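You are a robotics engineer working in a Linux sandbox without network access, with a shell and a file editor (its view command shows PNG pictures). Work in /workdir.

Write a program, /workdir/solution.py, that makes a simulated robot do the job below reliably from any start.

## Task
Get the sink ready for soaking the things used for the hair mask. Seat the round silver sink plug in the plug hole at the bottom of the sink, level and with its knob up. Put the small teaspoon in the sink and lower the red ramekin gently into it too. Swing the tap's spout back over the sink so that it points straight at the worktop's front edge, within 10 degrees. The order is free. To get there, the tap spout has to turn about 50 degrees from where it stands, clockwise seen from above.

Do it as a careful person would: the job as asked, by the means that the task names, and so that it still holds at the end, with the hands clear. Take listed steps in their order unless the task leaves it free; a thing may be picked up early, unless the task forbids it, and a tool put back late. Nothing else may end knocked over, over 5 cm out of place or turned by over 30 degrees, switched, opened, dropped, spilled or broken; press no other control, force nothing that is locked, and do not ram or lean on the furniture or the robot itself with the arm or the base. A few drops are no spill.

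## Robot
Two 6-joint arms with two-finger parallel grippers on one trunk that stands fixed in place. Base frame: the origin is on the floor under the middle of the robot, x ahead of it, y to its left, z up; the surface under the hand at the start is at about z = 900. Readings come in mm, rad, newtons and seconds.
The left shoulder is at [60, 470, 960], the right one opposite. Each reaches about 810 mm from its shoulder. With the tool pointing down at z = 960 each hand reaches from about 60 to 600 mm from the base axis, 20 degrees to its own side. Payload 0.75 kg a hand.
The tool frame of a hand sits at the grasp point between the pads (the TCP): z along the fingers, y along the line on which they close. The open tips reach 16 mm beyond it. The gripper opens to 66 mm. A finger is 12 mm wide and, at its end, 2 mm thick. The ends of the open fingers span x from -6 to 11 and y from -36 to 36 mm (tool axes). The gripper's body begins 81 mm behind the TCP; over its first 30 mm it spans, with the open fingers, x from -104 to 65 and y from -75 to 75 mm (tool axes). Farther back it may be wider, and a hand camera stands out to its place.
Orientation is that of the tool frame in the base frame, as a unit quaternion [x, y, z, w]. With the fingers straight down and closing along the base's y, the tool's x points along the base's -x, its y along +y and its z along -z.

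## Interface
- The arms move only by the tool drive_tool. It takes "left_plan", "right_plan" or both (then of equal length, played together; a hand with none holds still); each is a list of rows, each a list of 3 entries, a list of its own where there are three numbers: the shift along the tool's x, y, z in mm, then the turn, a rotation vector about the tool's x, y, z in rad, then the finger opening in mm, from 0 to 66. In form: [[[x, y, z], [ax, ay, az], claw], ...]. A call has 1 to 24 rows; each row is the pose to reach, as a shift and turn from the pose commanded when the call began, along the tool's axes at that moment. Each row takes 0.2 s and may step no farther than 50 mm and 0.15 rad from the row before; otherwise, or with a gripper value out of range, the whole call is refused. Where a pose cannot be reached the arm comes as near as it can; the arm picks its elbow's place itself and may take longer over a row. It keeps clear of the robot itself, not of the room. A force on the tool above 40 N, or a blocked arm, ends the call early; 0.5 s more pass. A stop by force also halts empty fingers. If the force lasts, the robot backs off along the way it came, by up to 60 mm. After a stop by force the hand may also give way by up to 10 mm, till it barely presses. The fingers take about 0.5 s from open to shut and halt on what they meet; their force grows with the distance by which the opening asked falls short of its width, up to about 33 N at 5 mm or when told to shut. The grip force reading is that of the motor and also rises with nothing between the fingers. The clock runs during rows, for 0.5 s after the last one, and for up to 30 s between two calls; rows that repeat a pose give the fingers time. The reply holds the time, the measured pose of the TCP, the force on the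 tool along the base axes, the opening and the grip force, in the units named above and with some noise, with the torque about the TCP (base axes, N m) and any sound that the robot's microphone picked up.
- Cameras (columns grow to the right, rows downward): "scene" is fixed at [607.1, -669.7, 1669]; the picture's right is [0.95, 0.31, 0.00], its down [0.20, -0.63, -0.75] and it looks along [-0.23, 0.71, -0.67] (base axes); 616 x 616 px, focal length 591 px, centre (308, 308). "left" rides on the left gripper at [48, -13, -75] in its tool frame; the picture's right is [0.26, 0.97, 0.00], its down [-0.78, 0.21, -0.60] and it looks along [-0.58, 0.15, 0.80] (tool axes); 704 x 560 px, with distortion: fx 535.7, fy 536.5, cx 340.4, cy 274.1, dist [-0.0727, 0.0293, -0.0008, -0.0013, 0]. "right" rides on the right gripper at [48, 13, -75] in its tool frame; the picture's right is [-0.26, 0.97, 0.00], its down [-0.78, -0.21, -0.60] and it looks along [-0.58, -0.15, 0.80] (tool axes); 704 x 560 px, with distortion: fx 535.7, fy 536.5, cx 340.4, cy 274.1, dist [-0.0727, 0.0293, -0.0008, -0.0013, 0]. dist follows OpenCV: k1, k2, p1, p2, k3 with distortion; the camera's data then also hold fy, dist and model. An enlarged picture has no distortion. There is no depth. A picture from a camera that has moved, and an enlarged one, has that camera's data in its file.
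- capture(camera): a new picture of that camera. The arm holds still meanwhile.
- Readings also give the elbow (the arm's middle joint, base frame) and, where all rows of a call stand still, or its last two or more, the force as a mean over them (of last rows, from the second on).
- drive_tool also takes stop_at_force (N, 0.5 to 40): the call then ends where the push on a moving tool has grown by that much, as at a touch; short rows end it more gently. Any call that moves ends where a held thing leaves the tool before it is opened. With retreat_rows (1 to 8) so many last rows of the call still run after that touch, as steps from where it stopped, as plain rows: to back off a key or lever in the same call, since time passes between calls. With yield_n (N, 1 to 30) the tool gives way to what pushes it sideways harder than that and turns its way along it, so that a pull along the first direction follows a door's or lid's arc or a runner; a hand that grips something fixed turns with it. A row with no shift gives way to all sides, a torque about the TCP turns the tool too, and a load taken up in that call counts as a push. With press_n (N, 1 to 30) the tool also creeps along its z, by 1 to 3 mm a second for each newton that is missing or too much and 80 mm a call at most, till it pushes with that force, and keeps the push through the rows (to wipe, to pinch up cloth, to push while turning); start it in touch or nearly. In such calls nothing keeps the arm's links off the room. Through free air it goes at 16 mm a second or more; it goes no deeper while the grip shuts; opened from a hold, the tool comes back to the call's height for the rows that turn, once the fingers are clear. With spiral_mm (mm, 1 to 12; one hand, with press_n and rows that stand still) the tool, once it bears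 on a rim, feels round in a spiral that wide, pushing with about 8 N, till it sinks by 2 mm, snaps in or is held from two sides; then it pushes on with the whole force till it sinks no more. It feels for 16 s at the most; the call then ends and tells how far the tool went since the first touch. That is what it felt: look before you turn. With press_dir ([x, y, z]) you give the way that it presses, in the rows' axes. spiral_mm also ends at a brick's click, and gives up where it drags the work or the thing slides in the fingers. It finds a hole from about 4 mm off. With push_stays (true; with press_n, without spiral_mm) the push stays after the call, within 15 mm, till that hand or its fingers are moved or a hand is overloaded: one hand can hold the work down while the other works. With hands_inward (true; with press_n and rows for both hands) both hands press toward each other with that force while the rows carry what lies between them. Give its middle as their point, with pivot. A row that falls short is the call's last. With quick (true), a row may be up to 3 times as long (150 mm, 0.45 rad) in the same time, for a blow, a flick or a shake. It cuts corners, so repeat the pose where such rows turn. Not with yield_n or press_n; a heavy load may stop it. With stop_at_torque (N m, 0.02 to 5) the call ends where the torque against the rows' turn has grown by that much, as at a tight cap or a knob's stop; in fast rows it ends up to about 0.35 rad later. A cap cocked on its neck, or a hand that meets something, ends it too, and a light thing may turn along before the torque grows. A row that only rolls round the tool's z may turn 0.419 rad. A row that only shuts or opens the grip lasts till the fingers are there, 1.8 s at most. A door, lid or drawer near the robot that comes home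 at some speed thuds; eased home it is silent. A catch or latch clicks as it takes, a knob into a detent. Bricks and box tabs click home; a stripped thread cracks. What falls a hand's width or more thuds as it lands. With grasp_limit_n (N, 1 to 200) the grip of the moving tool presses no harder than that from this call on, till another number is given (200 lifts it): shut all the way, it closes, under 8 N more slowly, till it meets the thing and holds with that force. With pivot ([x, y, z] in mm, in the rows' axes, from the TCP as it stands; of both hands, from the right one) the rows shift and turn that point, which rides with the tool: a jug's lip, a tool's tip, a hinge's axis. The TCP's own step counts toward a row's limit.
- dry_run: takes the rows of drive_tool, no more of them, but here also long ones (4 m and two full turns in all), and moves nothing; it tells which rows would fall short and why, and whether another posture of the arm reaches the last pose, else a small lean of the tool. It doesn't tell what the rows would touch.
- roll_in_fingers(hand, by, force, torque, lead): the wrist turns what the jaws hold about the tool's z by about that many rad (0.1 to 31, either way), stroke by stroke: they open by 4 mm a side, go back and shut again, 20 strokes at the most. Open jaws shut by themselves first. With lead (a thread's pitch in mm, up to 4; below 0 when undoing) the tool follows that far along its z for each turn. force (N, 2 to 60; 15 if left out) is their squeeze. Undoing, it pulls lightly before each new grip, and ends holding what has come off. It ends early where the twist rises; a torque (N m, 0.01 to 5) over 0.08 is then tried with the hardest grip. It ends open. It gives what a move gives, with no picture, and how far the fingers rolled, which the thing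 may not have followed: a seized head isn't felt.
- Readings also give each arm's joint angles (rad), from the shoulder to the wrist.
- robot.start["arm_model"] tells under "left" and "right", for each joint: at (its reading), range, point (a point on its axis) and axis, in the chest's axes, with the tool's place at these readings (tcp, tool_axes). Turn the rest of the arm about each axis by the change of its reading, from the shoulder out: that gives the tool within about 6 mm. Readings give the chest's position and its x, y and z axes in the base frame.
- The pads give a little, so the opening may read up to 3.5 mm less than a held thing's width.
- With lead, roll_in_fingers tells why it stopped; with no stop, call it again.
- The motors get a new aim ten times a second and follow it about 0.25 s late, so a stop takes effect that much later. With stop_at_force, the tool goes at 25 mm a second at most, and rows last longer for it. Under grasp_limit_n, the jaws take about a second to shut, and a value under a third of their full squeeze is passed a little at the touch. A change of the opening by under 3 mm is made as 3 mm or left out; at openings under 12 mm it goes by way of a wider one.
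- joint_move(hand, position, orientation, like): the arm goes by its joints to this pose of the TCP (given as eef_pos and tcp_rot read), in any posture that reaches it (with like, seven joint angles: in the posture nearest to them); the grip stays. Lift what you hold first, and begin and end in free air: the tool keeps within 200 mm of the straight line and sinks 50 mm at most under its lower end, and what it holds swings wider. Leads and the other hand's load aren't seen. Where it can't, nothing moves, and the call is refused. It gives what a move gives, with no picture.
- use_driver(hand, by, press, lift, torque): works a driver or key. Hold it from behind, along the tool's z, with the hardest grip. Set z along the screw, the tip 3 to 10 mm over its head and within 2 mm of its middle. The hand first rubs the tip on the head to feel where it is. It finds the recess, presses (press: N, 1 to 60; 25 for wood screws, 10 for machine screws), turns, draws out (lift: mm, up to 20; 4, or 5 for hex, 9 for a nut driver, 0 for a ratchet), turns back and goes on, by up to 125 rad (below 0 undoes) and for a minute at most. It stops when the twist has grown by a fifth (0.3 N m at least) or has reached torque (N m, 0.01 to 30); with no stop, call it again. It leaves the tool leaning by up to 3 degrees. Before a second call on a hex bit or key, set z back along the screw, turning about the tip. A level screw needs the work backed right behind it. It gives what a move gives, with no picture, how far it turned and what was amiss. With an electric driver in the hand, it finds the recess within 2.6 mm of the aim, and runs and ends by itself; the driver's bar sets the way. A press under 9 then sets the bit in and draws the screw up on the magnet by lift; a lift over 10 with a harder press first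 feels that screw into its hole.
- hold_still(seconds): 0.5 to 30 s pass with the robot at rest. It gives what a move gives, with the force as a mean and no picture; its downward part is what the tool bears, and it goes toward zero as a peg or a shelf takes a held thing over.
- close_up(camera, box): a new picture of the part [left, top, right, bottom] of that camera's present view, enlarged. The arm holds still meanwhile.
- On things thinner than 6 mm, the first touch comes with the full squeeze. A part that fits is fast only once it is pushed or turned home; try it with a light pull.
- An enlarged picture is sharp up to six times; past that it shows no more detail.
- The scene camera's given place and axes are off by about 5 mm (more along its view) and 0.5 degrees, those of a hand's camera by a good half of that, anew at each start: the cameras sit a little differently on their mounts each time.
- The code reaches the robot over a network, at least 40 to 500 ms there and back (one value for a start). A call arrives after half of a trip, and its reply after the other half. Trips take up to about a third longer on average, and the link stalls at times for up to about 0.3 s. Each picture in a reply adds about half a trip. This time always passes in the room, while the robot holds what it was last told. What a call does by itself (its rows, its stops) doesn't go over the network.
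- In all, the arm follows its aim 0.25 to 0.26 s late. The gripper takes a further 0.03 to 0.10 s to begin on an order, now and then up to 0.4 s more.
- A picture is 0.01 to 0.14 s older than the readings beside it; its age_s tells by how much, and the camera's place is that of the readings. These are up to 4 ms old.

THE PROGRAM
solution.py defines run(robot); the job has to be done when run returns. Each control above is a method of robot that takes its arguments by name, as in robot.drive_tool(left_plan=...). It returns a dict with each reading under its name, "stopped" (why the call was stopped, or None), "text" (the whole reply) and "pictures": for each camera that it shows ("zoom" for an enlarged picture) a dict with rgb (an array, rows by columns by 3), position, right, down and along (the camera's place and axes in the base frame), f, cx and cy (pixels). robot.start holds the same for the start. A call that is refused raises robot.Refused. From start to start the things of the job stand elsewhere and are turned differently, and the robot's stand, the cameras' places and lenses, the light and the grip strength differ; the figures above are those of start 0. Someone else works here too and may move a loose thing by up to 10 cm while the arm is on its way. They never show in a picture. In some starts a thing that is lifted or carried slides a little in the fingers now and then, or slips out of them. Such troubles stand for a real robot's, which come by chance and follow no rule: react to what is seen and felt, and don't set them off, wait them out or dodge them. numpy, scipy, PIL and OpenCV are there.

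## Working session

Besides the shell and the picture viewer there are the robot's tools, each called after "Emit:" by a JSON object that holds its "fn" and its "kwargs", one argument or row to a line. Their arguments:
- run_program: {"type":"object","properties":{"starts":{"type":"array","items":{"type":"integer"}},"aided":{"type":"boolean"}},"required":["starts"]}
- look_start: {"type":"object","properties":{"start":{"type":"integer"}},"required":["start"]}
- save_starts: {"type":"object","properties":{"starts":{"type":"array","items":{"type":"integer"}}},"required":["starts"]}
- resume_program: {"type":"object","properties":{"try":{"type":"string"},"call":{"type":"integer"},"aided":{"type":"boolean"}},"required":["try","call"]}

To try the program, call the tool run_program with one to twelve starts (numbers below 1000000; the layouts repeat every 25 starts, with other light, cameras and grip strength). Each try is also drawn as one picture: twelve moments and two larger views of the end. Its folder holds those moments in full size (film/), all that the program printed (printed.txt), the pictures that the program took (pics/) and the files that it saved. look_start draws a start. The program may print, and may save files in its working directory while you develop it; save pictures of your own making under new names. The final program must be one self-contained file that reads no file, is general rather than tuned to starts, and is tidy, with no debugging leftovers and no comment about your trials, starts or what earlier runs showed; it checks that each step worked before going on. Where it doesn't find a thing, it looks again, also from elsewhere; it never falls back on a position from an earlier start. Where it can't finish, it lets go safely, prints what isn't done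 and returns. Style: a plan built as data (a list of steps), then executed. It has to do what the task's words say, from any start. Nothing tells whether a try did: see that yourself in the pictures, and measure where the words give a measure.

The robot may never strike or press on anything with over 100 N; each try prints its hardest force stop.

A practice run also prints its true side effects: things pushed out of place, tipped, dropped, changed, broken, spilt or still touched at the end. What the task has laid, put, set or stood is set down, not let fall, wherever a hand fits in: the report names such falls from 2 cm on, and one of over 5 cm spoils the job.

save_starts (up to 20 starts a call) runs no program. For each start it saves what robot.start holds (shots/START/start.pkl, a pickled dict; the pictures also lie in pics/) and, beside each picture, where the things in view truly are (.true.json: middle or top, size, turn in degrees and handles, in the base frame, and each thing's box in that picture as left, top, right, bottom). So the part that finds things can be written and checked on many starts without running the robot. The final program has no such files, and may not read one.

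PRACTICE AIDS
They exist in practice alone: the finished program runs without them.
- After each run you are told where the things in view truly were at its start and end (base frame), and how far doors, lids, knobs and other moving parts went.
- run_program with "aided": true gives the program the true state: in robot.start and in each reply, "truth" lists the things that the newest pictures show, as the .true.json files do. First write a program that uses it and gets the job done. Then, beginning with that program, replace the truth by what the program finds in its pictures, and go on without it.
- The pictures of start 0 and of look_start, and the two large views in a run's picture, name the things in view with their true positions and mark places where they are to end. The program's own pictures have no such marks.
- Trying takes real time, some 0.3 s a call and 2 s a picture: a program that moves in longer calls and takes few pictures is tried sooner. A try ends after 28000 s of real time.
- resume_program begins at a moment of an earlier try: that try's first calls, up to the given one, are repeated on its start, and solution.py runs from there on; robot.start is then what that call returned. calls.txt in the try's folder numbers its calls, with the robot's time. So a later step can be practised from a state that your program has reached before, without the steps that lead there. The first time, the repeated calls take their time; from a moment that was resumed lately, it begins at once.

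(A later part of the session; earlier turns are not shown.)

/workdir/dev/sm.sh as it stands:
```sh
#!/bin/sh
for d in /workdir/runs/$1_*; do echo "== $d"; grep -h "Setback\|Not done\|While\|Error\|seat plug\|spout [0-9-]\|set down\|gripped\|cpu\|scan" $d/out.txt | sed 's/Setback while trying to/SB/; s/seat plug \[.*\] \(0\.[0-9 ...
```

Emit:
{"fn": "run_program", "kwargs": {
  "starts": [8,9,10,11,12,14,15,16]
}}

```text
start 8: the program ran to its end; ended at 261 s after 193 calls; force stops 0; side effects: none; picture: runs/017_start8/film.png
truly, at the start (base frame, mm): plug middle [324.0, 204.0, 913.0], turned -97.0 degrees; kitchen sink plug hole top [625.0, 328.0, 730.0], turned -90.0 degrees; teaspoon middle [343.0, 327.0, 907.0], turned -96.0 degrees; sink bowl middle [597.0, 328.0, 742.0], turned -90.0 degrees; ramekin middle [393.0, -28.0, 923.0], turned -115.0 degrees; tap spout middle [780.0, 268.0, 1172.0], turned to 50.0 degrees (shut 0.0, open 60.0); dish brush middle [470.0, 675.0, 920.0], turned 2.0 degrees; silicone spatula middle [568.0, -540.0, 906.0], turned -87.0 degrees; ramekin middle [600.0, -325.0, 923.0], turned -90.0 degrees; kitchen scale tare button middle [573.0, -231.0, 919.0], slid to -0.0 (shut 0.0, open 2.0)
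truly, at the end (base frame, mm): plug middle [626.0, 328.0, 744.0], turned -63.0 degrees; kitchen sink plug hole top [625.0, 328.0, 730.0], turned -90.0 degrees; teaspoon middle [552.0, 420.0, 737.0], turned 5.0 degrees; sink bowl middle [597.0, 328.0, 742.0], turned -90.0 degrees; ramekin middle [532.0, 216.0, 753.0], turned -135.0 degrees; tap spout middle [752.0, 333.0, 1172.0], turned to -3.5 degrees (shut 0.0, open 60.0); dish brush middle [470.0, 675.0, 920.0], turned 2.0 degrees; silicone spatula middle [568.0, -540.0, 906.0], turned -87.0 degrees; ramekin middle [600.0, -325.0, 923.0], turned -90.0 degrees; kitchen scale tare button middle [573.0, -231.0, 919.0], slid to -0.0 (shut 0.0, open 2.0)
truly, parts that move: tap spout turns from 0 (shut) to 60 (open) degrees: 50 at the start, -3.5 to 50 on the way, -3.5 at the end; kitchen scale tare button slides from 0 (shut) to 2 (open) mm: -0 at the start, -0 to -0 on the way, -0 at the end; tap lever turns from 0 (shut) to 40 (open) degrees: 0 at the start, 0 to 0 on the way, 0 at the end; kettle switch turns from 0 (shut) to 14 (open) degrees: 0 at the start, 0 to 0 on the way, 0 at the end

start 9: the program ran to its end; ended at 245 s after 168 calls; force stops 0; side effects: none; picture: runs/017_start9/film.png
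truly, at the start (base frame, mm): plug middle [265.0, 118.0, 913.0], turned -157.0 degrees; kitchen sink plug hole top [575.0, 328.0, 730.0], turned -90.0 degrees; teaspoon middle [265.0, 293.0, 907.0], turned 117.0 degrees; sink bowl middle [547.0, 328.0, 742.0], turned -90.0 degrees; ramekin middle [322.0, -77.0, 923.0], turned -63.0 degrees; tap spout middle [730.0, 268.0, 1172.0], turned to 50.0 degrees (shut 0.0, open 60.0); dish brush middle [420.0, 675.0, 920.0], turned 2.0 degrees; silicone spatula middle [518.0, -540.0, 906.0], turned -87.0 degrees; ramekin middle [550.0, -325.0, 923.0], turned -90.0 degrees; kitchen scale tare button middle [523.0, -231.0, 919.0], slid to -0.0 (shut 0.0, open 2.0); spoon middle [585.0, -645.0, 909.0], turned -82.0 degrees; egg bowl middle [675.0, -440.0, 934.0], turned -90.0 degrees; egg middle [680.0, -460.0, 928.0], turned -83.0 degrees; egg middle [680.0, -419.0, 927.0], turned 84.0 degrees
truly, at the end (base frame, mm): plug middle [575.0, 329.0, 744.0], turned -112.0 degrees; kitchen sink plug hole top [575.0, 328.0, 730.0], turned -90.0 degrees; teaspoon middle [500.0, 425.0, 737.0], turned -176.0 degrees; sink bowl middle [547.0, 328.0, 742.0], turned -90.0 degrees; ramekin middle [489.0, 217.0, 753.0], turned -11.0 degrees; tap spout middle [702.0, 330.0, 1172.0], turned to -1.2 degrees (shut 0.0, open 60.0); dish brush middle [420.0, 675.0, 920.0], turned 2.0 degrees; silicone spatula middle [518.0, -540.0, 906.0], turned -87.0 degrees; ramekin middle [550.0, -325.0, 923.0], turned -90.0 degrees; kitchen scale tare button middle [523.0, -231.0, 919.0], slid to -0.0 (shut 0.0, open 2.0); spoon middle [585.0, -645.0, 909.0], turned -82.0 degrees; egg bowl middle [675.0, -440.0, 934.0], turned -90.0 degrees; egg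 middle [680.0, -460.0, 928.0], turned -83.0 degrees; egg middle [680.0, -419.0, 927.0], turned 84.0 degrees
truly, parts that move: tap spout turns from 0 (shut) to 60 (open) degrees: 50 at the start, -1.2 to 50 on the way, -1.2 at the end; kitchen scale tare button slides from 0 (shut) to 2 (open) mm: -0 at the start, -0 to -0 on the way, -0 at the end; tap lever turns from 0 (shut) to 40 (open) degrees: 0 at the start, 0 to 0 on the way, 0 at the end

start 10: the program ran to its end; ended at 361 s after 204 calls; force stops 0; side effects: none; picture: runs/017_start10/film.png
truly, at the start (base frame, mm): plug middle [268.0, 52.0, 913.0], turned -81.0 degrees; kitchen sink plug hole top [575.0, 278.0, 730.0], turned -90.0 degrees; teaspoon middle [291.0, 347.0, 907.0], turned -101.0 degrees; sink bowl middle [547.0, 278.0, 742.0], turned -90.0 degrees; ramekin middle [359.0, -69.0, 923.0], turned -26.0 degrees; tap spout middle [730.0, 218.0, 1172.0], turned to 50.0 degrees (shut 0.0, open 60.0); dish brush middle [420.0, 625.0, 920.0], turned 2.0 degrees; ramekin middle [550.0, -375.0, 923.0], turned -90.0 degrees; silicone spatula middle [518.0, -590.0, 906.0], turned -87.0 degrees; top left kitchen unit drawer middle [478.0, -372.0, 770.0], slid to 0.0 (shut 0.0, open 475.0); egg bowl middle [675.0, -490.0, 934.0], turned -90.0 degrees; egg middle [680.0, -469.0, 927.0], turned 84.0 degrees; egg middle [680.0, -510.0, 928.0], turned -83.0 degrees; sponge middle [650.0, 615.0, 916.0]
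truly, at the end (base frame, mm): plug middle [575.0, 277.0, 744.0], turned -38.0 degrees; kitchen sink plug hole top [575.0, 278.0, 730.0], turned -90.0 degrees; teaspoon middle [482.0, 369.0, 737.0], turned 7.0 degrees; sink bowl middle [547.0, 278.0, 742.0], turned -90.0 degrees; ramekin middle [490.0, 163.0, 753.0], turned -24.0 degrees; tap spout middle [702.0, 279.0, 1172.0], turned to -0.8 degrees (shut 0.0, open 60.0); dish brush middle [420.0, 625.0, 920.0], turned 2.0 degrees; ramekin middle [550.0, -375.0, 923.0], turned -90.0 degrees; silicone spatula middle [518.0, -590.0, 906.0], turned -87.0 degrees; kitchen scale tare button middle [523.0, -281.0, 919.0], slid to -0.0 (shut 0.0, open 2.0); top left kitchen unit drawer middle [478.0, -372.0, 770.0], slid to 0.0 (shut 0.0, open 475.0); egg bowl middle [675.0, -490.0, 934.0], turned -90.0 degrees; egg middle [680.0, -469.0, 927.0], turned 84.0 degrees; egg middle [680.0, -510.0, 928.0], turned -83.0 degrees
truly, parts that move: tap spout turns from 0 (shut) to 60 (open) degrees: 50 at the start, -0.8 to 50 on the way, -0.8 at the end; top left kitchen unit drawer slides from 0 (shut) to 475 (open) mm: 0 at the start, 0 to 0 on the way, 0 at the end; tap lever turns from 0 (shut) to 40 (open) degrees: 0 at the start, 0 to 0 on the way, 0 at the end; kitchen scale tare button slides from 0 (shut) to 2 (open) mm: -0 at the start, -0 to -0 on the way, -0 at the end; left kitchen unit sink cupboard door turns from 0 (shut) to 94 (open) degrees: 0 at the start, 0 to 0 on the way, 0 at the end; second left kitchen unit drawer slides from 0 (shut) to 475 (open) mm: 0 at the start, 0 to 0 on the way, 0 at the end; right kitchen unit sink cupboard door turns from 0 (shut) to 94 (open) degrees: 0 at the start, 0 to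 0 on the way, 0 at the end; kettle lid turns from 0 (shut) to 82 (open) degrees: -0 at the start, -0 to -0 on the way, -0 at the end

start 11: the program ran to its end; ended at 521 s after 395 calls; force stops 0; side effects: none; picture: runs/017_start11/film.png
truly, at the start (base frame, mm): plug middle [278.0, 232.0, 913.0], turned -98.0 degrees; kitchen sink plug hole top [575.0, 278.0, 730.0], turned -90.0 degrees; teaspoon middle [296.0, 393.0, 907.0], turned 79.0 degrees; sink bowl middle [547.0, 278.0, 742.0], turned -90.0 degrees; ramekin middle [306.0, -49.0, 923.0], turned 43.0 degrees; tap spout middle [730.0, 218.0, 1172.0], turned to 50.0 degrees (shut 0.0, open 60.0); dish brush middle [420.0, 625.0, 920.0], turned 2.0 degrees; ramekin middle [550.0, -375.0, 923.0], turned -90.0 degrees; silicone spatula middle [518.0, -590.0, 906.0], turned -87.0 degrees; kitchen scale tare button middle [523.0, -281.0, 919.0], slid to -0.0 (shut 0.0, open 2.0); egg bowl middle [675.0, -490.0, 934.0], turned -90.0 degrees; egg middle [680.0, -469.0, 927.0], turned 84.0 degrees; egg middle [680.0, -510.0, 928.0], turned -83.0 degrees; sponge middle [650.0, 615.0, 916.0]
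truly, at the end (base frame, mm): plug middle [577.0, 274.0, 744.0], turned -64.0 degrees; kitchen sink plug hole top [575.0, 278.0, 730.0], turned -90.0 degrees; teaspoon middle [501.0, 383.0, 737.0], turned 178.0 degrees; sink bowl middle [547.0, 278.0, 742.0], turned -90.0 degrees; ramekin middle [490.0, 171.0, 753.0], turned 74.0 degrees; tap spout middle [702.0, 280.0, 1172.0], turned to -1.3 degrees (shut 0.0, open 60.0); dish brush middle [420.0, 625.0, 920.0], turned 2.0 degrees; ramekin middle [550.0, -375.0, 923.0], turned -90.0 degrees; silicone spatula middle [518.0, -590.0, 906.0], turned -87.0 degrees; kitchen scale tare button middle [523.0, -281.0, 919.0], slid to -0.0 (shut 0.0, open 2.0); egg bowl middle [675.0, -490.0, 934.0], turned -90.0 degrees; egg middle [680.0, -469.0, 927.0], turned 84.0 degrees; egg middle [680.0, -510.0, 928.0], turned -83.0 degrees; sponge middle [650.0, 615.0, 916.0]
truly, parts that move: tap spout turns from 0 (shut) to 60 (open) degrees: 50 at the start, -1.4 to 50 on the way, -1.3 at the end; kitchen scale tare button slides from 0 (shut) to 2 (open) mm: -0 at the start, -0 to -0 on the way, -0 at the end; tap lever turns from 0 (shut) to 40 (open) degrees: 0 at the start, 0 to 0 on the way, 0 at the end; kettle switch turns from 0 (shut) to 14 (open) degrees: 0 at the start, 0 to 0 on the way, 0 at the end

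start 12: the program ran to its end; ended at 214 s after 161 calls; force stops 0; side effects: none; picture: runs/017_start12/film.png
truly, at the start (base frame, mm): plug middle [272.0, 173.0, 913.0], turned -46.0 degrees; kitchen sink plug hole top [575.0, 328.0, 730.0], turned -90.0 degrees; teaspoon middle [281.0, 455.0, 907.0], turned -114.0 degrees; sink bowl middle [547.0, 328.0, 742.0], turned -90.0 degrees; ramekin middle [306.0, -30.0, 923.0], turned 107.0 degrees; tap spout middle [730.0, 268.0, 1172.0], turned to 50.0 degrees (shut 0.0, open 60.0); dish brush middle [420.0, 675.0, 920.0], turned 2.0 degrees; silicone spatula middle [518.0, -540.0, 906.0], turned -87.0 degrees; ramekin middle [550.0, -325.0, 923.0], turned -90.0 degrees; kitchen scale tare button middle [523.0, -231.0, 919.0], slid to -0.0 (shut 0.0, open 2.0); spoon middle [585.0, -645.0, 909.0], turned -82.0 degrees; egg bowl middle [675.0, -440.0, 934.0], turned -90.0 degrees; egg middle [680.0, -460.0, 928.0], turned -83.0 degrees; egg middle [680.0, -419.0, 927.0], turned 84.0 degrees
truly, at the end (base frame, mm): plug middle [577.0, 327.0, 744.0], turned -9.0 degrees; kitchen sink plug hole top [575.0, 328.0, 730.0], turned -90.0 degrees; teaspoon middle [498.0, 421.0, 737.0], turned -173.0 degrees; sink bowl middle [547.0, 328.0, 742.0], turned -90.0 degrees; ramekin middle [490.0, 209.0, 753.0], turned 134.0 degrees; tap spout middle [702.0, 324.0, 1172.0], turned to 3.3 degrees (shut 0.0, open 60.0); silicone spatula middle [518.0, -540.0, 906.0], turned -87.0 degrees; ramekin middle [550.0, -325.0, 923.0], turned -90.0 degrees; kitchen scale tare button middle [523.0, -231.0, 919.0], slid to -0.0 (shut 0.0, open 2.0); spoon middle [585.0, -645.0, 909.0], turned -82.0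 degrees; egg bowl middle [675.0, -440.0, 934.0], turned -90.0 degrees; egg middle [680.0, -460.0, 928.0], turned -83.0 degrees; egg middle [680.0, -419.0, 927.0], turned 84.0 degrees
truly, parts that move: tap spout turns from 0 (shut) to 60 (open) degrees: 50 at the start, 3.3 to 50 on the way, 3.3 at the end; kitchen scale tare button slides from 0 (shut) to 2 (open) mm: -0 at the start, -0 to -0 on the way, -0 at the end; tap lever turns from 0 (shut) to 40 (open) degrees: 0 at the start, 0 to 0 on the way, 0 at the end; left kitchen unit sink cupboard door turns from 0 (shut) to 94 (open) degrees: 0 at the start, 0 to 0 on the way, 0 at the end; top left kitchen unit drawer slides from 0 (shut) to 475 (open) mm: 0 at the start, 0 to 0 on the way, 0 at the end; right kitchen unit sink cupboard door turns from 0 (shut) to 94 (open) degrees: 0 at the start, 0 to 0 on the way, 0 at the end; kettle lid turns from 0 (shut) to 82 (open) degrees: -0 at the start, -0 to -0 on the way, -0 at the end

start 14: the program ran to its end; ended at 551 s after 387 calls; force stops 0; side effects: none; picture: runs/017_start14/film.png
truly, at the start (base frame, mm): plug middle [285.0, 225.0, 913.0], turned 61.0 degrees; kitchen sink plug hole top [575.0, 328.0, 730.0], turned -90.0 degrees; teaspoon middle [296.0, 387.0, 907.0], turned -92.0 degrees; sink bowl middle [547.0, 328.0, 742.0], turned -90.0 degrees; ramekin middle [276.0, 4.0, 923.0], turned 59.0 degrees; tap spout middle [730.0, 268.0, 1172.0], turned to 50.0 degrees (shut 0.0, open 60.0); dish brush middle [420.0, 675.0, 920.0], turned 2.0 degrees; silicone spatula middle [518.0, -540.0, 906.0], turned -87.0 degrees; ramekin middle [550.0, -325.0, 923.0], turned -90.0 degrees; kitchen scale tare button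 middle [523.0, -231.0, 919.0], slid to -0.0 (shut 0.0, open 2.0); spoon middle [585.0, -645.0, 909.0], turned -82.0 degrees; egg bowl middle [675.0, -440.0, 934.0], turned -90.0 degrees; egg middle [680.0, -460.0, 928.0], turned -83.0 degrees; egg middle [680.0, -419.0, 927.0], turned 84.0 degrees
truly, at the end (base frame, mm): plug middle [576.0, 325.0, 744.0], turned 88.0 degrees; kitchen sink plug hole top [575.0, 328.0, 730.0], turned -90.0 degrees; teaspoon middle [485.0, 428.0, 737.0], turned 1.0 degrees; sink bowl middle [547.0, 328.0, 742.0], turned -90.0 degrees; ramekin middle [484.0, 218.0, 753.0], turned 128.0 degrees; tap spout middle [702.0, 330.0, 1172.0], turned to -1.5 degrees (shut 0.0, open 60.0); silicone spatula middle [518.0, -540.0, 906.0], turned -87.0 degrees; ramekin middle [550.0, -325.0, 923.0], turned -90.0 degrees; kitchen scale tare button middle [523.0, -231.0, 919.0], slid to -0.0 (shut 0.0, open 2.0); spoon middle [585.0, -645.0, 909.0], turned -82.0 degrees; egg bowl middle [675.0, -440.0, 934.0], turned -90.0 degrees; egg middle [680.0, -460.0, 928.0], turned -83.0 degrees; egg middle [680.0, -419.0, 927.0], turned 84.0 degrees
truly, parts that move: tap spout turns from 0 (shut) to 60 (open) degrees: 50 at the start, -1.6 to 50 on the way, -1.5 at the end; kitchen scale tare button slides from 0 (shut) to 2 (open) mm: -0 at the start, -0 to -0 on the way, -0 at the end; tap lever turns from 0 (shut) to 40 (open) degrees: 0 at the start, 0 to 0 on the way, 0 at the end; top left kitchen unit drawer slides from 0 (shut) to 475 (open) mm: 0 at the start, 0 to 0 on the way, 0 at the end

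start 15: the program ran to its end; ended at 413 s after 380 calls; force stops 0; side effects: none; picture: runs/017_start15/film.png
truly, at the start (base frame, mm): plug middle [283.0, 66.0, 913.0], turned -43.0 degrees; kitchen sink plug hole top [575.0, 278.0, 730.0], turned -90.0 degrees; teaspoon middle [275.0, 221.0, 907.0], turned -107.0 degrees; sink bowl middle [547.0, 278.0, 742.0], turned -90.0 degrees; ramekin middle [285.0, -59.0, 923.0], turned 105.0 degrees; tap spout middle [730.0, 218.0, 1172.0], turned to 50.0 degrees (shut 0.0, open 60.0); dish brush middle [420.0, 625.0, 920.0], turned 2.0 degrees; ramekin middle [550.0, -375.0, 923.0], turned -90.0 degrees; silicone spatula middle [518.0, -590.0, 906.0], turned -87.0 degrees; egg bowl middle [675.0, -490.0, 934.0], turned -90.0 degrees; egg middle [680.0, -469.0, 927.0], turned 84.0 degrees; egg middle [680.0, -510.0, 928.0], turned -83.0 degrees; sponge middle [650.0, 615.0, 916.0]
truly, at the end (base frame, mm): plug middle [578.0, 276.0, 744.0], turned -4.0 degrees; kitchen sink plug hole top [575.0, 278.0, 730.0], turned -90.0 degrees; teaspoon middle [485.0, 372.0, 737.0], turned 5.0 degrees; sink bowl middle [547.0, 278.0, 742.0], turned -90.0 degrees; ramekin middle [485.0, 162.0, 753.0], turned 135.0 degrees; tap spout middle [702.0, 276.0, 1172.0], turned to 1.8 degrees (shut 0.0, open 60.0); dish brush middle [420.0, 625.0, 920.0], turned 2.0 degrees; ramekin middle [550.0, -375.0, 923.0], turned -90.0 degrees; silicone spatula middle [518.0, -590.0, 906.0], turned -87.0 degrees; egg bowl middle [675.0, -490.0, 934.0], turned -90.0 degrees; egg middle [680.0, -469.0, 927.0], turned 84.0 degrees; egg middle [680.0, -510.0, 928.0], turned -83.0 degrees; sponge middle [650.0, 615.0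, 916.0]
truly, parts that move: tap spout turns from 0 (shut) to 60 (open) degrees: 50 at the start, 1.8 to 50 on the way, 1.8 at the end; tap lever turns from 0 (shut) to 40 (open) degrees: 0 at the start, 0 to 0 on the way, 0 at the end; kitchen scale tare button slides from 0 (shut) to 2 (open) mm: -0 at the start, -0 to -0 on the way, -0 at the end

start 16: the program ran to its end; ended at 237 s after 170 calls; force stops 0; side effects: none; picture: runs/017_start16/film.png
truly, at the start (base frame, mm): plug middle [276.0, 144.0, 913.0], turned 112.0 degrees; kitchen sink plug hole top [575.0, 278.0, 730.0], turned -90.0 degrees; teaspoon middle [271.0, 288.0, 908.0], turned -135.0 degrees; sink bowl middle [547.0, 278.0, 742.0], turned -90.0 degrees; ramekin middle [319.0, -76.0, 923.0], turned 84.0 degrees; tap spout middle [730.0, 218.0, 1172.0], turned to 50.0 degrees (shut 0.0, open 60.0); dish brush middle [420.0, 625.0, 920.0], turned 2.0 degrees; ramekin middle [550.0, -375.0, 923.0], turned -90.0 degrees; silicone spatula middle [518.0, -590.0, 906.0], turned -87.0 degrees; kitchen scale tare button middle [523.0, -281.0, 919.0], slid to -0.0 (shut 0.0, open 2.0); egg bowl middle [675.0, -490.0, 934.0], turned -90.0 degrees; egg middle [680.0, -469.0, 927.0], turned 84.0 degrees; egg middle [680.0, -510.0, 928.0], turned -83.0 degrees; sponge middle [650.0, 615.0, 916.0]
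truly, at the end (base frame, mm): plug middle [576.0, 281.0, 743.0], turned 152.0 degrees; kitchen sink plug hole top [575.0, 278.0, 730.0], turned -90.0 degrees; teaspoon middle [497.0, 380.0, 737.0], turned -139.0 degrees; sink bowl middle [547.0, 278.0, 742.0], turned -90.0 degrees; ramekin middle [487.0, 171.0, 753.0], turned 127.0 degrees; tap spout middle [702.0, 280.0, 1172.0], turned to -1.7 degrees (shut 0.0, open 60.0); dish brush middle [420.0, 625.0, 920.0], turned 2.0 degrees; ramekin middle [550.0, -375.0, 923.0], turned -90.0 degrees; silicone spatula middle [518.0, -590.0, 906.0], turned -87.0 degrees; kitchen scale tare button middle [523.0, -281.0, 919.0], slid to -0.0 (shut 0.0, open 2.0); egg bowl middle [675.0, -490.0, 934.0], turned -90.0 degrees; egg middle [680.0, -469.0, 927.0], turned 84.0 degrees; egg middle [680.0, -510.0, 928.0], turned -83.0 degrees
truly, parts that move: tap spout turns from 0 (shut) to 60 (open) degrees: 50 at the start, -1.7 to 50 on the way, -1.7 at the end; kitchen scale tare button slides from 0 (shut) to 2 (open) mm: -0 at the start, -0 to -0 on the way, -0 at the end; tap lever turns from 0 (shut) to 40 (open) degrees: 0 at the start, 0 to 0 on the way, 0 at the end
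```

```bash
cd /workdir; dev/sm.sh 017; for s in 11 14 15; do echo; echo == $s; grep -h "plug\|held\|hole\|set down" runs/017_start$s/out.txt | grep -v "near\|survey" | cut -c1-150; done
```

```text
== /workdir/runs/017_start10
[36] gripped 19.4 [-0.1  0.8 -1.4];[55] set down [ 2.1 -0.1 -0.5] 19.4;[61] seat 0.92 rim [-0.5 -1.   0. ] 0.93;[82] gripped 5.0 [-0.6  0.1  1.3];[101] set down [-0.4 -0.  -2.7] 5.0;[114] SB lower the red ramekin into the sink: the red ramekin is not where it was;[129] gripped 5.8 [-0.4  0.1  1.2];[146] set down [ 1.4  0.3 -2.2] 5.8;[159] gripped 5.2 [-0.3 -0.3  0.6];[173] set down [2.  0.4 3.3] 5.3;[183] seat 0.93 rim [-0.5 -1.   0. ] 0.90;[186] spout 49.0 0.92;[203] spout -2.6 0.89;[204] cpu 15;
== /workdir/runs/017_start11
[31] gripped 19.2 [-0.1  0.8  0. ];[50] set down [2.4 0.1 0.6] 19.2;[56] seat 0.86 rim [2.5 6.  0. ] 0.81;[70] gripped 19.2 [-0.1 -0.2  1.7];[111] set down [10.3 -1.3 -0.7] 19.2;[117] seat 0.80 rim [10.  -1.5  0. ] 0.79;[133] gripped 18.9 [ 0.7  1.  -1.4];[160] set down [ 4.6 -1.3  0.3] 19.2;[166] seat 0.88 rim [ 0.5 -6.5  0. ] 0.84;[166] SB seat the plug in the plug hole: the plug lies 7 mm off its hole;[179] gripped 19.2 [ 0.8 -0.6  0.1];[204] set down [ 3.  -0.9  0.2] 19.2;[210] seat 0.86 rim [3.5 4.  0. ] 0.80;[221] gripped 19.2 [ 0.7  2.6 -1. ];[245] set down [ 2.6 -0.2 -0.6] 19.2;[251] seat 0.84 rim [ 0.5 -3.5  0. ] 0.82;[262] gripped 19.2 [ 1.2  2.1 -0.5];[282] set down [ 3.5 -0.3 -1.1] 19.2;[288] seat 0.85 rim [ 2.5 -3.5  0. ] 0.81;[294] SB put the teaspoon in the sink: the teaspoon is not where it was;[316] gripped 5.5 [0.6 0.5 1.7];[333] set down [0.3 1.1 0.8] 5.5;[350] gripped 5.2 [ 0.4 -0.6  3.5];[364] set down [3.7 1.8 6.6] 5.2;[374] seat 0.85 rim [ 2.5 -3.   0. ] 0.81;[377] spout 51.5 0.83;[394] spout -0.4 0.80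;[395] cpu 26;
== /workdir/runs/017_start12
[38] gripped 19.0 [-0.8 -0.2 -0.4];[58] set down [1.7 0.3 0.1] 19.0;[64] seat 0.86 rim [ 1.5 -1.5  0. ] 0.82;[82] gripped 5.3 [0.3 0.3 3.3];[98] set down [0.7 1.2 2.8] 5.3;[116] gripped 4.1 [ 0.6 -0.4  2. ];[130] set down [2.4 0.9 4.5] 4.1;[140] seat 0.87 rim [ 1.5 -1.   0. ] 0.85;[143] spout 47.4 0.85;[160] spout 1.3 0.86;[161] cpu 13;
== /workdir/runs/017_start14
[30] gripped 19.0 [-0.4  1.2  0.4];[50] set down [ 2.3  0.2 -0.4] 19.0;[56] seat 0.88 rim [3.5 3.  0. ] 0.87;[70] gripped 19.0 [1.4 0.2 1. ];[113] set down [12.9 -2.2 -1.7] 19.0;[119] seat 0.83 rim [10.5 -2.   0. ] 0.79;[130] gripped 19.0 [ 0.3  0.1 -0.6];[174] set down [11.1 -3.  -0.6] 19.0;[180] seat 0.84 rim [ 9. -4.  0.] 0.85;[180] SB seat the plug in the plug hole: the plug lies 10 mm off its hole;[193] gripped 19.0 [ 0.6 -0.3  0.6];[237] set down [10.8 -3.2 -1.1] 19.0;[243] seat 0.85 rim [12.5  0.   0. ] 0.74;[254] gripped 19.0 [ 0.6 -0.1  0.2];[276] set down [ 2.7 -0.1  0.7] 19.0;[282] seat 0.88 rim [ 1.5 -2.5  0. ] 0.86;[306] gripped 4.9 [0.6 0.3 2.5];[321] set down [0.  0.2 3.2] 4.7;[342] gripped 4.7 [-0.3  0.3  2.7];[356] set down [2.2 1.  3. ] 4.4;[366] seat 0.88 rim [ 1.5 -2.5  0. ] 0.87;[369] spout 49.6 0.88;[386] spout -0.6 0.83;[387] cpu 23;
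== /workdir/runs/017_start15
[32] gripped 19.7 [ 0.9  0.4 -1.1];[50] set down [ 2.9 -0.2  2. ] 19.7;[56] seat 0.83 rim [4. 0. 0.] 0.85;[67] gripped 19.7 [ 0.6  0.1 -0.5];[110] set down [10.3 -4.5 -0.3] 19.7;[116] seat 0.80 rim [ 8.5 -4.5  0. ] 0.87;[127] gripped 19.7 [-0.1  0.  -0.5];[173] set down [12.4 -4.8 -0.4] 19.7;[179] seat 0.79 rim [10.5 -4.5  0. ] 0.77;[179] SB seat the plug in the plug hole: the plug lies 11 mm off its hole;[189] gripped 19.7 [ 0.2  0.6 -0.5];[230] set down [11.4 -4.8  1.8] 19.7;[236] seat 0.79 rim [13. -5.  0.] 0.76;[247] gripped 19.7 [-0.3  1.1 -1.3];[270] set down [ 3.  -1.2  0.3] 19.7;[276] seat 0.83 rim [ 3.  -1.5  0. ] 0.80;[303] gripped 5.2 [-1.1  0.7  0.9];[320] set down [-1.5 -0.4  2.8] 5.2;[335] gripped 4.9 [ 1.7 -0.7  2.2];[349] set down [1.2 1.4 4.4] 4.9;[359] seat 0.84 rim [ 3.  -1.5  0. ] 0.80;[362] spout 48.7 0.79;[379] spout 1.3 0.82;[380] cpu 22;
== /workdir/runs/017_start16
[32] gripped 19.2 [-0.   0.9  0.1];[52] set down [2.7 0.4 0.2] 19.2;[58] seat 0.91 rim [1. 3. 0.] 0.89;[79] gripped 5.0 [1.4 2.5 2.3];[97] set down [-0.7  3.  -1.5] 0.0;[116] gripped 5.3 [ 1.3 -0.7  1.7];[137] set down [ 5.6  1.7 -0.8] 5.0;[149] seat 0.92 rim [1. 3. 0.] 0.89;[152] spout 50.0 0.90;[169] spout -2.1 0.86;[170] cpu 14;
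== /workdir/runs/017_start8
[35] gripped 19.6 [-0.4  0.4 -0.1];[50] set down [1.9 0.5 1.3] 19.6;[56] seat 0.91 rim [ 1.5 -1.5  0. ] 0.87;[76] gripped 5.3 [ 0.4  1.  -0.1];[94] set down [-1.3 -0.5 -2.4] 5.3;[107] SB lower the red ramekin into the sink: the red ramekin is not where it was;[120] gripped 5.3 [-1.   1.8  1.5];[132] set down [ 1.4 -0.9  4.8] 4.9;[145] gripped 5.3 [0.5 0.2 1.6];[160] set down [1.3 0.6 2.1] 4.9;[172] seat 0.92 rim [ 1. -1.  0.] 0.88;[175] spout 50.6 0.88;[192] spout -3.8 0.84;[193] cpu 15;
== /workdir/runs/017_start9
[36] gripped 19.5 [ 0.5 -0.6 -0.3];[52] set down [1.7 0.  0.3] 19.5;[58] seat 0.91 rim [0.5 1.  0. ] 0.88;[78] gripped 5.2 [-0.3  1.   0.1];[97] set down [-1.3  0.5 -1.7] 4.9;[116] gripped 5.9 [0.4 0.3 2.2];[135] set down [ 4.7  1.6 -1.1] 5.9;[147] seat 0.91 rim [0.5 0.5 0. ] 0.89;[150] spout 49.4 0.87;[167] spout -2.0 0.84;[168] cpu 14;

== 11
[4] hole [578.26 287.41 725.27  -0.07   0.01  -0.  ] 0.87 [580.9 299.7 724.5]
[8] hole [579.62 286.33 729.34  -0.06   0.02   0.  ] 0.86 [580.9 290.8 728.4]
[10] hole [577.97 285.37 729.73  -0.06   0.02  -0.  ] 0.80 [578.6 287.8 729.1]
[10] Done: find the sink and its plug hole
[22] confirm plug [269.22 230.22 898.96  -0.04   0.06  -0.  ] 0.79
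[36] held [ 0.67 -2.15  1.37 -0.08 -0.05  0.  ] 0.59 target [578.6 287.8 729.1]
[50] set down [2.4 0.1 0.6] 19.2
[56] seat plug [577.63 283.66 729.54  -0.05   0.03  -0.  ] 0.86 rim [2.5 6.  0. ] 0.81
[74] held [-0.11 -1.29 -1.39 -0.05 -0.03  0.  ] 0.51 target [576.3 282.  729.1]
[111] set down [10.3 -1.3 -0.7] 19.2
[117] seat plug [585.26 276.27 730.    -0.05   0.03  -0.  ] 0.80 rim [10.  -1.5  0. ] 0.79
[137] held [ 0.2  -1.62  2.01 -0.08 -0.03 -0.  ] 0.55 target [574.3 279.7 729.3]
[160] set down [ 4.6 -1.3  0.3] 19.2
[166] seat plug [575.71 271.2  730.74  -0.05   0.04  -0.  ] 0.88 rim [ 0.5 -6.5  0. ] 0.84
[166] Setback while trying to seat the plug in the plug hole: the plug lies 7 mm off its hole
[170] confirm plug [573.19 269.91 729.09  -0.03   0.03  -0.  ] 0.87
[183] held [-0.26 -1.18  1.74 -0.07 -0.01  0.  ] 0.59 target [578.6 287.8 729.1]
[204] set down [ 3.  -0.9  0.2] 19.2
[210] seat plug [579.13 281.61 729.88  -0.05   0.03  -0.  ] 0.86 rim [3.5 4.  0. ] 0.80
[225] held [ 0.57 -1.7   1.17 -0.06 -0.02  0.  ] 0.54 target [575.4 279.5 729.3]
[245] set down [ 2.6 -0.2 -0.6] 19.2
[251] seat plug [575.6  274.13 730.62  -0.04   0.03  -0.  ] 0.84 rim [ 0.5 -3.5  0. ] 0.82
[266] held [-2.04 -1.14  0.24 -0.05  0.08 -0.  ] 0.53 target [574.4 279.7 729.7]
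[282] set down [ 3.5 -0.3 -1.1] 19.2
[288] seat plug [577.74 274.52 730.39  -0.03   0.02  -0.  ] 0.85 rim [ 2.5 -3.5  0. ] 0.81
[288] Done: seat the plug in the plug hole
[333] set down [0.3 1.1 0.8] 5.5
[364] set down [3.7 1.8 6.6] 5.2
[374] seat plug [576.87 273.99 731.12  -0.04   0.04  -0.  ] 0.85 rim [ 2.5 -3.   0. ] 0.81
[374] Done: see that the plug is still seated

== 14
[4] hole [571.25 337.66 720.4   -0.03   0.04  -0.  ] 0.92 [579.  342.5 726.2]
[8] hole [575.26 334.25 723.97  -0.02   0.04   0.  ] 0.91 [578.  335.9 725.5]
[10] hole [576.16 334.07 725.79  -0.02   0.04   0.  ] 0.87 [577.7 334.9 726.7]
[10] Done: find the sink and its plug hole
[22] confirm plug [282.57 235.58 896.4    0.01   0.05  -0.  ] 0.83
[35] held [ 2.   -1.03  0.44 -0.04 -0.    0.  ] 0.65 target [577.7 334.9 726.7]
[50] set down [ 2.3  0.2 -0.4] 19.0
[56] seat plug [576.79 335.2  728.08  -0.     0.05   0.  ] 0.88 rim [3.5 3.  0. ] 0.87
[74] held [ 0.28 -0.46 -0.38 -0.02 -0.01  0.  ] 0.68 target [574.4 331.4 726.5]
[113] set down [12.9 -2.2 -1.7] 19.0
[119] seat plug [583.85 330.13 727.65  -0.01   0.04  -0.  ] 0.83 rim [10.5 -2.   0. ] 0.79
[134] held [ 1.21 -1.26  0.59 -0.02 -0.02  0.  ] 0.69 target [573.5 330.4 726.6]
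[174] set down [11.1 -3.  -0.6] 19.0
[180] seat plug [582.17 328.24 727.87  -0.01   0.05  -0.  ] 0.84 rim [ 9. -4.  0.] 0.85
[180] Setback while trying to seat the plug in the plug hole: the plug lies 10 mm off its hole
[184] confirm plug [579.39 329.03 726.42   0.01   0.04  -0.  ] 0.88
[197] held [ 0.17 -0.22 -0.57 -0.02 -0.01  0.  ] 0.72 target [577.7 334.9 726.7]
[237] set down [10.8 -3.2 -1.1] 19.0
[243] seat plug [585.84 332.01 727.49  -0.     0.04  -0.  ] 0.85 rim [12.5  0.   0. ] 0.74
[258] held [ 0.24 -0.31  1.27 -0.02  0.02  0.  ] 0.60 target [573.7 330.1 726.5]
[276] set down [ 2.7 -0.1  0.7] 19.0
[282] seat plug [574.85 329.53 728.12   0.     0.05  -0.  ] 0.88 rim [ 1.5 -2.5  0. ] 0.86
[282] Done: seat the plug in the plug hole
[321] set down [0.  0.2 3.2] 4.7
[356] set down [2.2 1.  3. ] 4.4
[366] seat plug [574.69 329.42 727.89   0.     0.04  -0.  ] 0.88 rim [ 1.5 -2.5  0. ] 0.87
[366] Done: see that the plug is still seated

== 15
[4] hole [572.51 282.09 721.98   0.01   0.02  -0.  ] 0.87 [575.8 279.5 725.5]
[8] hole [574.67 279.47 725.57   0.01   0.02  -0.  ] 0.88 [575.8 278.4 726.8]
[10] hole [575.91 278.99 726.03   0.01   0.02   0.  ] 0.84 [576.7 278.5 726.8]
[10] Done: find the sink and its plug hole
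[22] confirm plug [285.5   74.59 897.54   0.03   0.02  -0.  ] 0.81
[37] held [ 0.14 -0.87  2.54 -0.    0.    0.  ] 0.58 target [576.7 278.5 726.8]
[50] set down [ 2.9 -0.2  2. ] 19.7
[56] seat plug [577.84 280.28 728.28   0.02   0.04  -0.  ] 0.83 rim [4. 0. 0.] 0.85
[71] held [ 1.42 -0.86  1.1  -0.02 -0.03 -0.  ] 0.60 target [573.8 279.1 728.3]
[110] set down [10.3 -4.5 -0.3] 19.7
[116] seat plug [581.97 276.33 728.2    0.01   0.02  -0.  ] 0.80 rim [ 8.5 -4.5  0. ] 0.87
[131] held [ 1.76 -0.91  1.11 -0.01 -0.04  0.  ] 0.64 target [573.7 279.3 727.9]
[173] set down [12.4 -4.8 -0.4] 19.7
[179] seat plug [584.23 276.09 728.16   0.02   0.02  -0.  ] 0.79 rim [10.5 -4.5  0. ] 0.77
[179] Setback while trying to seat the plug in the plug hole: the plug lies 11 mm off its hole
[183] confirm plug [581.82 277.54 728.1    0.03   0.04  -0.  ] 0.81
[193] held [ 0.69 -0.6   0.96 -0.01 -0.02  0.  ] 0.61 target [576.7 278.5 726.8]
[230] set down [11.4 -4.8  1.8] 19.7
[236] seat plug [586.86 275.03 727.98   0.01   0.02  -0.  ] 0.79 rim [13. -5.  0.] 0.76
[251] held [ 0.83 -0.35  1.87  0.03  0.03 -0.  ] 0.58 target [574.1 279.1 728.2]
[270] set down [ 3.  -1.2  0.3] 19.7
[276] seat plug [576.07 278.74 729.1    0.02   0.05  -0.  ] 0.83 rim [ 3.  -1.5  0. ] 0.80
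[276] Done: seat the plug in the plug hole
[320] set down [-1.5 -0.4  2.8] 5.2
[349] set down [1.2 1.4 4.4] 4.9
[359] seat plug [576.71 279.08 728.76   0.02   0.04  -0.  ] 0.84 rim [ 3.  -1.5  0. ] 0.80
[359] Done: see that the plug is still seated
```

```bash
cd /workdir && python3 dev/lg.py 017_start14 35 52; echo; python3 dev/lg.py 017_start14 69 114 j | cut -c1-190
```

```text
35 capture {'camera': 'left'}
36 l 1 d [-3.1  1.8  0. ] g 0 | at [573.3 336.6 784.8] y-15 t20 F [ 7 -3  1] op 19.0 
37 l 4 d [  0.   -0.  -14.6] g 0 | at [574.7 336.3 775.8] y-15 t20 F [ 4 -1  5] op 19.0 
38 l 1 d [ 0. -0. -2.] g 0 | at [574.8 336.3 773.7] y-15 t20 F [ 4 -2  4] op 19.0 
39 l 1 d [-0.  0. -2.] g 0 | at [573.8 336.7 769.9] y-15 t20 F [-2  0  4] op 19.0 
40 l 1 d [ 0. -0. -2.] g 0 | at [574.2 336.6 768.3] y-15 t20 F [1 0 5] op 19.0 
41 l 1 d [ 0. -0. -2.] g 0 | at [574.2 336.8 767.2] y-15 t20 F [2 1 5] op 19.0 
42 l 1 d [ 0.  0. -2.] g 0 | at [574.  336.7 765.5] y-15 t20 F [ 1 -1  4] op 19.0 
43 l 1 d [ 0.  0. -2.] g 0 | at [573.9 336.7 762.9] y-15 t20 F [ 3 -1  4] op 19.0 
44 l 1 d [ 0.  0. -2.] g 0 | at [573.6 337.  760.4] y-15 t20 F [1 0 5] op 19.0 
45 l 1 d [-0.  0. -2.] g 0 | at [573.3 337.1 758.6] y-15 t20 F [-4  1  6] op 19.0 
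46 l 1 d [ 0. -0. -2.] g 0 | at [573.7 336.9 758.2] y-15 t20 F [-4  1  9] op 19.0 
47 l 1 d [ 0.  0. -2.] g 0 | at [574.1 336.8 757.9] y-15 t20 F [-4  1  9] op 19.0 
48 l 1 d [ 0. -0. -2.] g 0 | at [574.9 336.8 757.3] y-15 t21 F [-9  3 12] op 19.0 
49 l 4 d [-1.3  0.3 -7. ] g 0 | at [576.1 336.6 756. ] y-14 t21 F [-6  2 17] op 19.0 
50 l 1 d [ 4.6 -0.9 13.1] g 0 | at [576.2 336.6 755.8] y-14 t21 F [-9  1  6] op 19.0 
51 l 3 d [0. 0. 0.] g 66 | at [574.9 336.7 755.4] y-15 t20 F [-8  2  5] op 65.5 
52 l 5 d [ 1.  -0.3 25. ] g 66 | at [569.4 338.4 759.7] y-14 t19 F [  5  -2 -10] op 65.5 

69 l 1 d [ 0.4  0.4 -4.7] g 66 | at [575.8 334.3 757. ] y-15 t19 F [-16   4   6] op 65.5 J [ 0.26  0.72  0.    1.57 -0.01  0.5   0.01] [ 295.  408. 1145.] 
70 l 3 d [0. 0. 0.] g 0 | at [577.5 335.  757.4] y-14 t19 F [-14   4   4] op 19.0 J [ 0.26  0.73  0.    1.57 -0.    0.51  0.01] [ 296.  408. 1145.] 
71 l 4 d [ 1.5 -0.4 31.9] g 0 | at [571.2 335.4 765.5] y-15 t17 F [  7  -3 -10] op 19.0 J [ 0.26  0.71  0.    1.56 -0.    0.57  0.  ] [ 292.  409. 1149.] 
72 l 3 d [ 1.1 -0.3 23.9] g 0 | at [571.  335.9 789.7] y-15 t17 F [ -3  -1 -10] op 19.0 J [ 0.26  0.66  0.    1.56 -0.    0.63  0.  ] [ 283.  411. 1161.] 
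73 l 1 d [-7.1 -2.   0.2] g 0 | at [568.6 335.4 794.6] y-15 t18 F [20 -4 -6] op 19.0 J [ 0.26  0.64  0.    1.58 -0.    0.61  0.  ] [ 278.  412. 1166.] 
74 capture {'camera': 'left'}
75 l 1 d [ 3.  -2.5 -0.1] g 0 | at [568.9 333.5 795.7] y-15 t18 F [-7  3 -6] op 19.0 J [ 0.26  0.64  0.    1.58 -0.    0.61  0.  ] [ 278.  411. 1166.] 
76 l 1 d [ 2.7 -1.  -0.1] g 0 | at [571.7 332.3 799.2] y-15 t18 F [-9  3 -5] op 19.0 J [ 0.26  0.63  0.    1.57 -0.    0.62  0.  ] [ 278.  411. 1166.] 
77 l 8 d [ -0.1   0.1 -28.4] g 0 | at [578.  330.2 786. ] y-15 t20 F [-6  3  5] op 19.0 J [ 0.26  0.67  0.    1.57 -0.    0.56  0.  ] [ 284.  409. 1159.] 
78 l 1 d [-4.5  1.7  0. ] g 0 | at [574.5 331.1 782.1] y-15 t20 F [ 9 -1  2] op 19.0 J [ 0.26  0.67  0.    1.58 -0.    0.55  0.  ] [ 284.  409. 1159.] 
79 l 1 d [-1.7  1.   0. ] g 0 | at [571.5 332.  779.2] y-15 t19 F [12 -3 -1] op 19.0 J [ 0.26  0.67  0.    1.59 -0.    0.55  0.  ] [ 284.  409. 1159.] 
80 l 1 d [0.8 0.2 5.4] g 0 | at [570.  332.2 778.5] y-15 t19 F [10 -2 -5] op 19.0 J [ 0.26  0.67  0.    1.59 -0.    0.55  0.  ] [ 284.  409. 1159.] 
81 l 1 d [2.1 0.  5.9] g 0 | at [567.5 333.2 777.6] y-15 t18 F [-6  1 -6] op 19.0 J [ 0.26  0.67  0.    1.59 -0.01  0.57  0.  ] [ 284.  409. 1159.] 
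82 l 1 d [ 4.1 -0.8  6.6] g 0 | at [569.4 332.6 781.6] y-15 t18 F [-4  1 -9] op 19.0 J [ 0.26  0.67  0.    1.57 -0.01  0.6   0.  ] [ 284.  409. 1159.] 
83 l 1 d [ 2.3 -0.2 -0.1] g 0 | at [573.4 332.1 785.3] y-15 t18 F [-8  1 -7] op 19.0 J [ 0.26  0.67  0.    1.56 -0.01  0.6   0.  ] [ 284.  409. 1159.] 
84 l 1 d [-0.1  0.  -2. ] g 0 | at [573.9 332.1 785.8] y-15 t18 F [-6  1 -5] op 19.0 J [ 0.26  0.67  0.    1.56 -0.01  0.6   0.  ] [ 284.  409. 1159.] 
85 l 1 d [-0.1  0.  -2. ] g 0 | at [574.7 331.9 786.7] y-15 t18 F [-2  0 -3] op 19.0 J [ 0.26  0.67  0.    1.56 -0.01  0.6   0.  ] [ 284.  409. 1159.] 
86 l 1 d [-0.  0. -2.] g 0 | at [575.8 331.7 787.2] y-15 t19 F [-3 -1 -1] op 19.0 J [ 0.26  0.67  0.    1.56 -0.01  0.59  0.  ] [ 284.  410. 1159.] 
87 l 1 d [-0.  0. -2.] g 0 | at [576.8 331.5 787.7] y-15 t19 F [-1  0  0] op 19.0 J [ 0.26  0.67  0.    1.56 -0.    0.59  0.  ] [ 284.  410. 1159.] 
88 l 1 d [-0.  0. -2.] g 0 | at [577.4 331.6 787.9] y-15 t19 F [-3  0  1] op 19.0 J [ 0.26  0.67  0.    1.56 -0.    0.59  0.  ] [ 284.  410. 1159.] 
89 l 1 d [-0.  0. -2.] g 0 | at [578.5 331.2 788.4] y-15 t19 F [-7  1  4] op 19.0 J [ 0.26  0.67  0.    1.56 -0.    0.58  0.  ] [ 284.  410. 1159.] 
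90 l 1 d [-0.  0. -2.] g 0 | at [579.5 331.2 788.8] y-15 t20 F [-2  1  4] op 19.0 J [ 0.26  0.67  0.    1.56 -0.    0.58  0.  ] [ 284.  410. 1159.] 
91 l 1 d [-0.  0. -2.] g 0 | at [579.6 331.3 787.6] y-15 t20 F [-9  2  5] op 19.0 J [ 0.26  0.67  0.    1.56 -0.    0.57  0.  ] [ 285.  410. 1158.] 
92 l 1 d [ 0.  0. -2.] g 0 | at [580.6 330.8 787.2] y-15 t20 F [-3  1  6] op 19.0 J [ 0.26  0.67  0.    1.56 -0.    0.57  0.  ] [ 285.  410. 1158.] 
93 l 1 d [-0.  0. -2.] g 0 | at [580.1 331.4 783.5] y-15 t20 F [-6  1  5] op 19.0 J [ 0.26  0.68  0.    1.56 -0.    0.56  0.  ] [ 287.  409. 1156.] 
94 l 1 d [ 0.  0. -2.] g 0 | at [580.6 331.  782.8] y-15 t20 F [-2  0  5] op 19.0 J [ 0.26  0.68  0.    1.56 -0.    0.56  0.  ] [ 287.  409. 1156.] 
95 l 1 d [-0.  0. -2.] g 0 | at [580.5 331.1 780.6] y-15 t20 F [-4  1  5] op 19.0 J [ 0.26  0.68  0.    1.56 -0.    0.56  0.  ] [ 288.  409. 1155.] 
96 l 1 d [-0.  0. -2.] g 0 | at [580.2 330.9 778.4] y-15 t20 F [-5  1  5] op 19.0 J [ 0.26  0.69  0.    1.56 -0.    0.55  0.  ] [ 289.  409. 1154.] 
97 l 1 d [ 0.  0. -2.] g 0 | at [580.3 331.1 776.4] y-15 t20 F [-4  0  6] op 19.0 J [ 0.26  0.69  0.    1.56 -0.    0.55  0.  ] [ 289.  409. 1153.] 
98 l 1 d [-0.  0. -2.] g 0 | at [580.5 331.1 774.3] y-15 t20 F [-4  1  6] op 19.0 J [ 0.26  0.7   0.    1.56 -0.    0.54  0.  ] [ 290.  408. 1152.] 
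99 l 1 d [ 0.  0. -2.] g 0 | at [580.5 331.1 772.4] y-15 t20 F [-5  1  5] op 19.0 J [ 0.26  0.7   0.    1.56 -0.    0.54  0.  ] [ 291.  408. 1151.] 
100 l 1 d [-0.  0. -2.] g 0 | at [580.4 330.7 770.4] y-15 t20 F [-4  1  4] op 19.0 J [ 0.26  0.71  0.    1.56 -0.    0.53  0.  ] [ 292.  408. 1150.] 
101 l 1 d [-0.  0. -2.] g 0 | at [580.4 331.2 768.3] y-15 t20 F [-3  1  4] op 19.0 J [ 0.26  0.71  0.    1.56 -0.    0.53 -0.  ] [ 293.  408. 1149.] 
102 l 1 d [-0.  0. -2.] g 0 | at [580.5 331.2 766. ] y-15 t20 F [-4  2  4] op 19.0 J [ 0.26  0.72  0.    1.56 -0.    0.52 -0.  ] [ 293.  407. 1147.] 
103 l 1 d [-0.  0. -2.] g 0 | at [580.3 331.2 764.1] y-15 t20 F [-4  1  5] op 19.0 J [ 0.26  0.72  0.    1.56 -0.    0.52 -0.  ] [ 294.  407. 1146.] 
104 l 1 d [-0.  0. -2.] g 0 | at [580.4 331.2 762.8] y-15 t20 F [-4  0  5] op 19.0 J [ 0.26  0.72  0.    1.56 -0.    0.52 -0.  ] [ 295.  407. 1146.] 
105 l 1 d [ 0.  0. -2.] g 0 | at [580.4 331.2 760.4] y-15 t20 F [-4  1  6] op 19.0 J [ 0.26  0.73  0.    1.56 -0.    0.51 -0.  ] [ 296.  407. 1145.] 
106 l 1 d [ 0.  0. -2.] g 0 | at [580.7 331.1 759.6] y-15 t20 F [-5  1  6] op 19.0 J [ 0.26  0.73  0.    1.56 -0.    0.51 -0.  ] [ 296.  407. 1144.] 
107 l 1 d [ 0.  0. -2.] g 0 | at [581.  330.8 758.7] y-15 t20 F [-3  0  6] op 19.0 J [ 0.26  0.73  0.    1.56 -0.    0.5   0.  ] [ 296.  407. 1144.] 
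108 l 1 d [ 0.  0. -2.] g 0 | at [582.  330.8 758.1] y-15 t20 F [-9  2  8] op 19.0 J [ 0.26  0.73  0.    1.56 -0.    0.5   0.  ] [ 297.  407. 1143.] 
109 l 1 d [ 0.  0. -2.] g 0 | at [582.2 330.7 757.4] y-15 t21 F [-7  2 10] op 19.0 J [ 0.26  0.74  0.    1.56 -0.    0.49  0.  ] [ 297.  407. 1143.] 
110 l 1 d [ 0.  0. -2.] g 0 | at [582.7 330.9 756.8] y-15 t21 F [-11   4  11] op 19.0 J [ 0.26  0.74  0.    1.56 -0.    0.49  0.  ] [ 297.  407. 1142.] 
111 l 1 d [ 0.  0. -2.] g 0 | at [582.9 330.8 756.7] y-15 t21 F [-13   4  16] op 19.0 J [ 0.26  0.74  0.    1.56 -0.    0.49  0.  ] [ 297.  407. 1142.] 
112 l 4 d [-1.3  0.4 -7. ] g 0 | at [585.1 330.2 755.2] y-15 t21 F [-9  3 20] op 19.0 J [ 0.26  0.74  0.    1.56 -0.    0.47  0.  ] [ 298.  406. 1141.] 
113 l 1 d [ 5.5 -0.6 15. ] g 0 | at [585.2 330.1 755.1] y-15 t21 F [-8  2  7] op 19.0 J [ 0.26  0.74  0.    1.56 -0.    0.47 -0.  ] [ 299.  406. 1141.] 
114 l 3 d [0. 0. 0.] g 66 | at [584.1 330.4 754.6] y-15 t21 F [-1 -1  5] op 65.8 J [ 0.26  0.74  0.    1.56  0.    0.48 -0.01] [ 299.  407. 1141.] 
```

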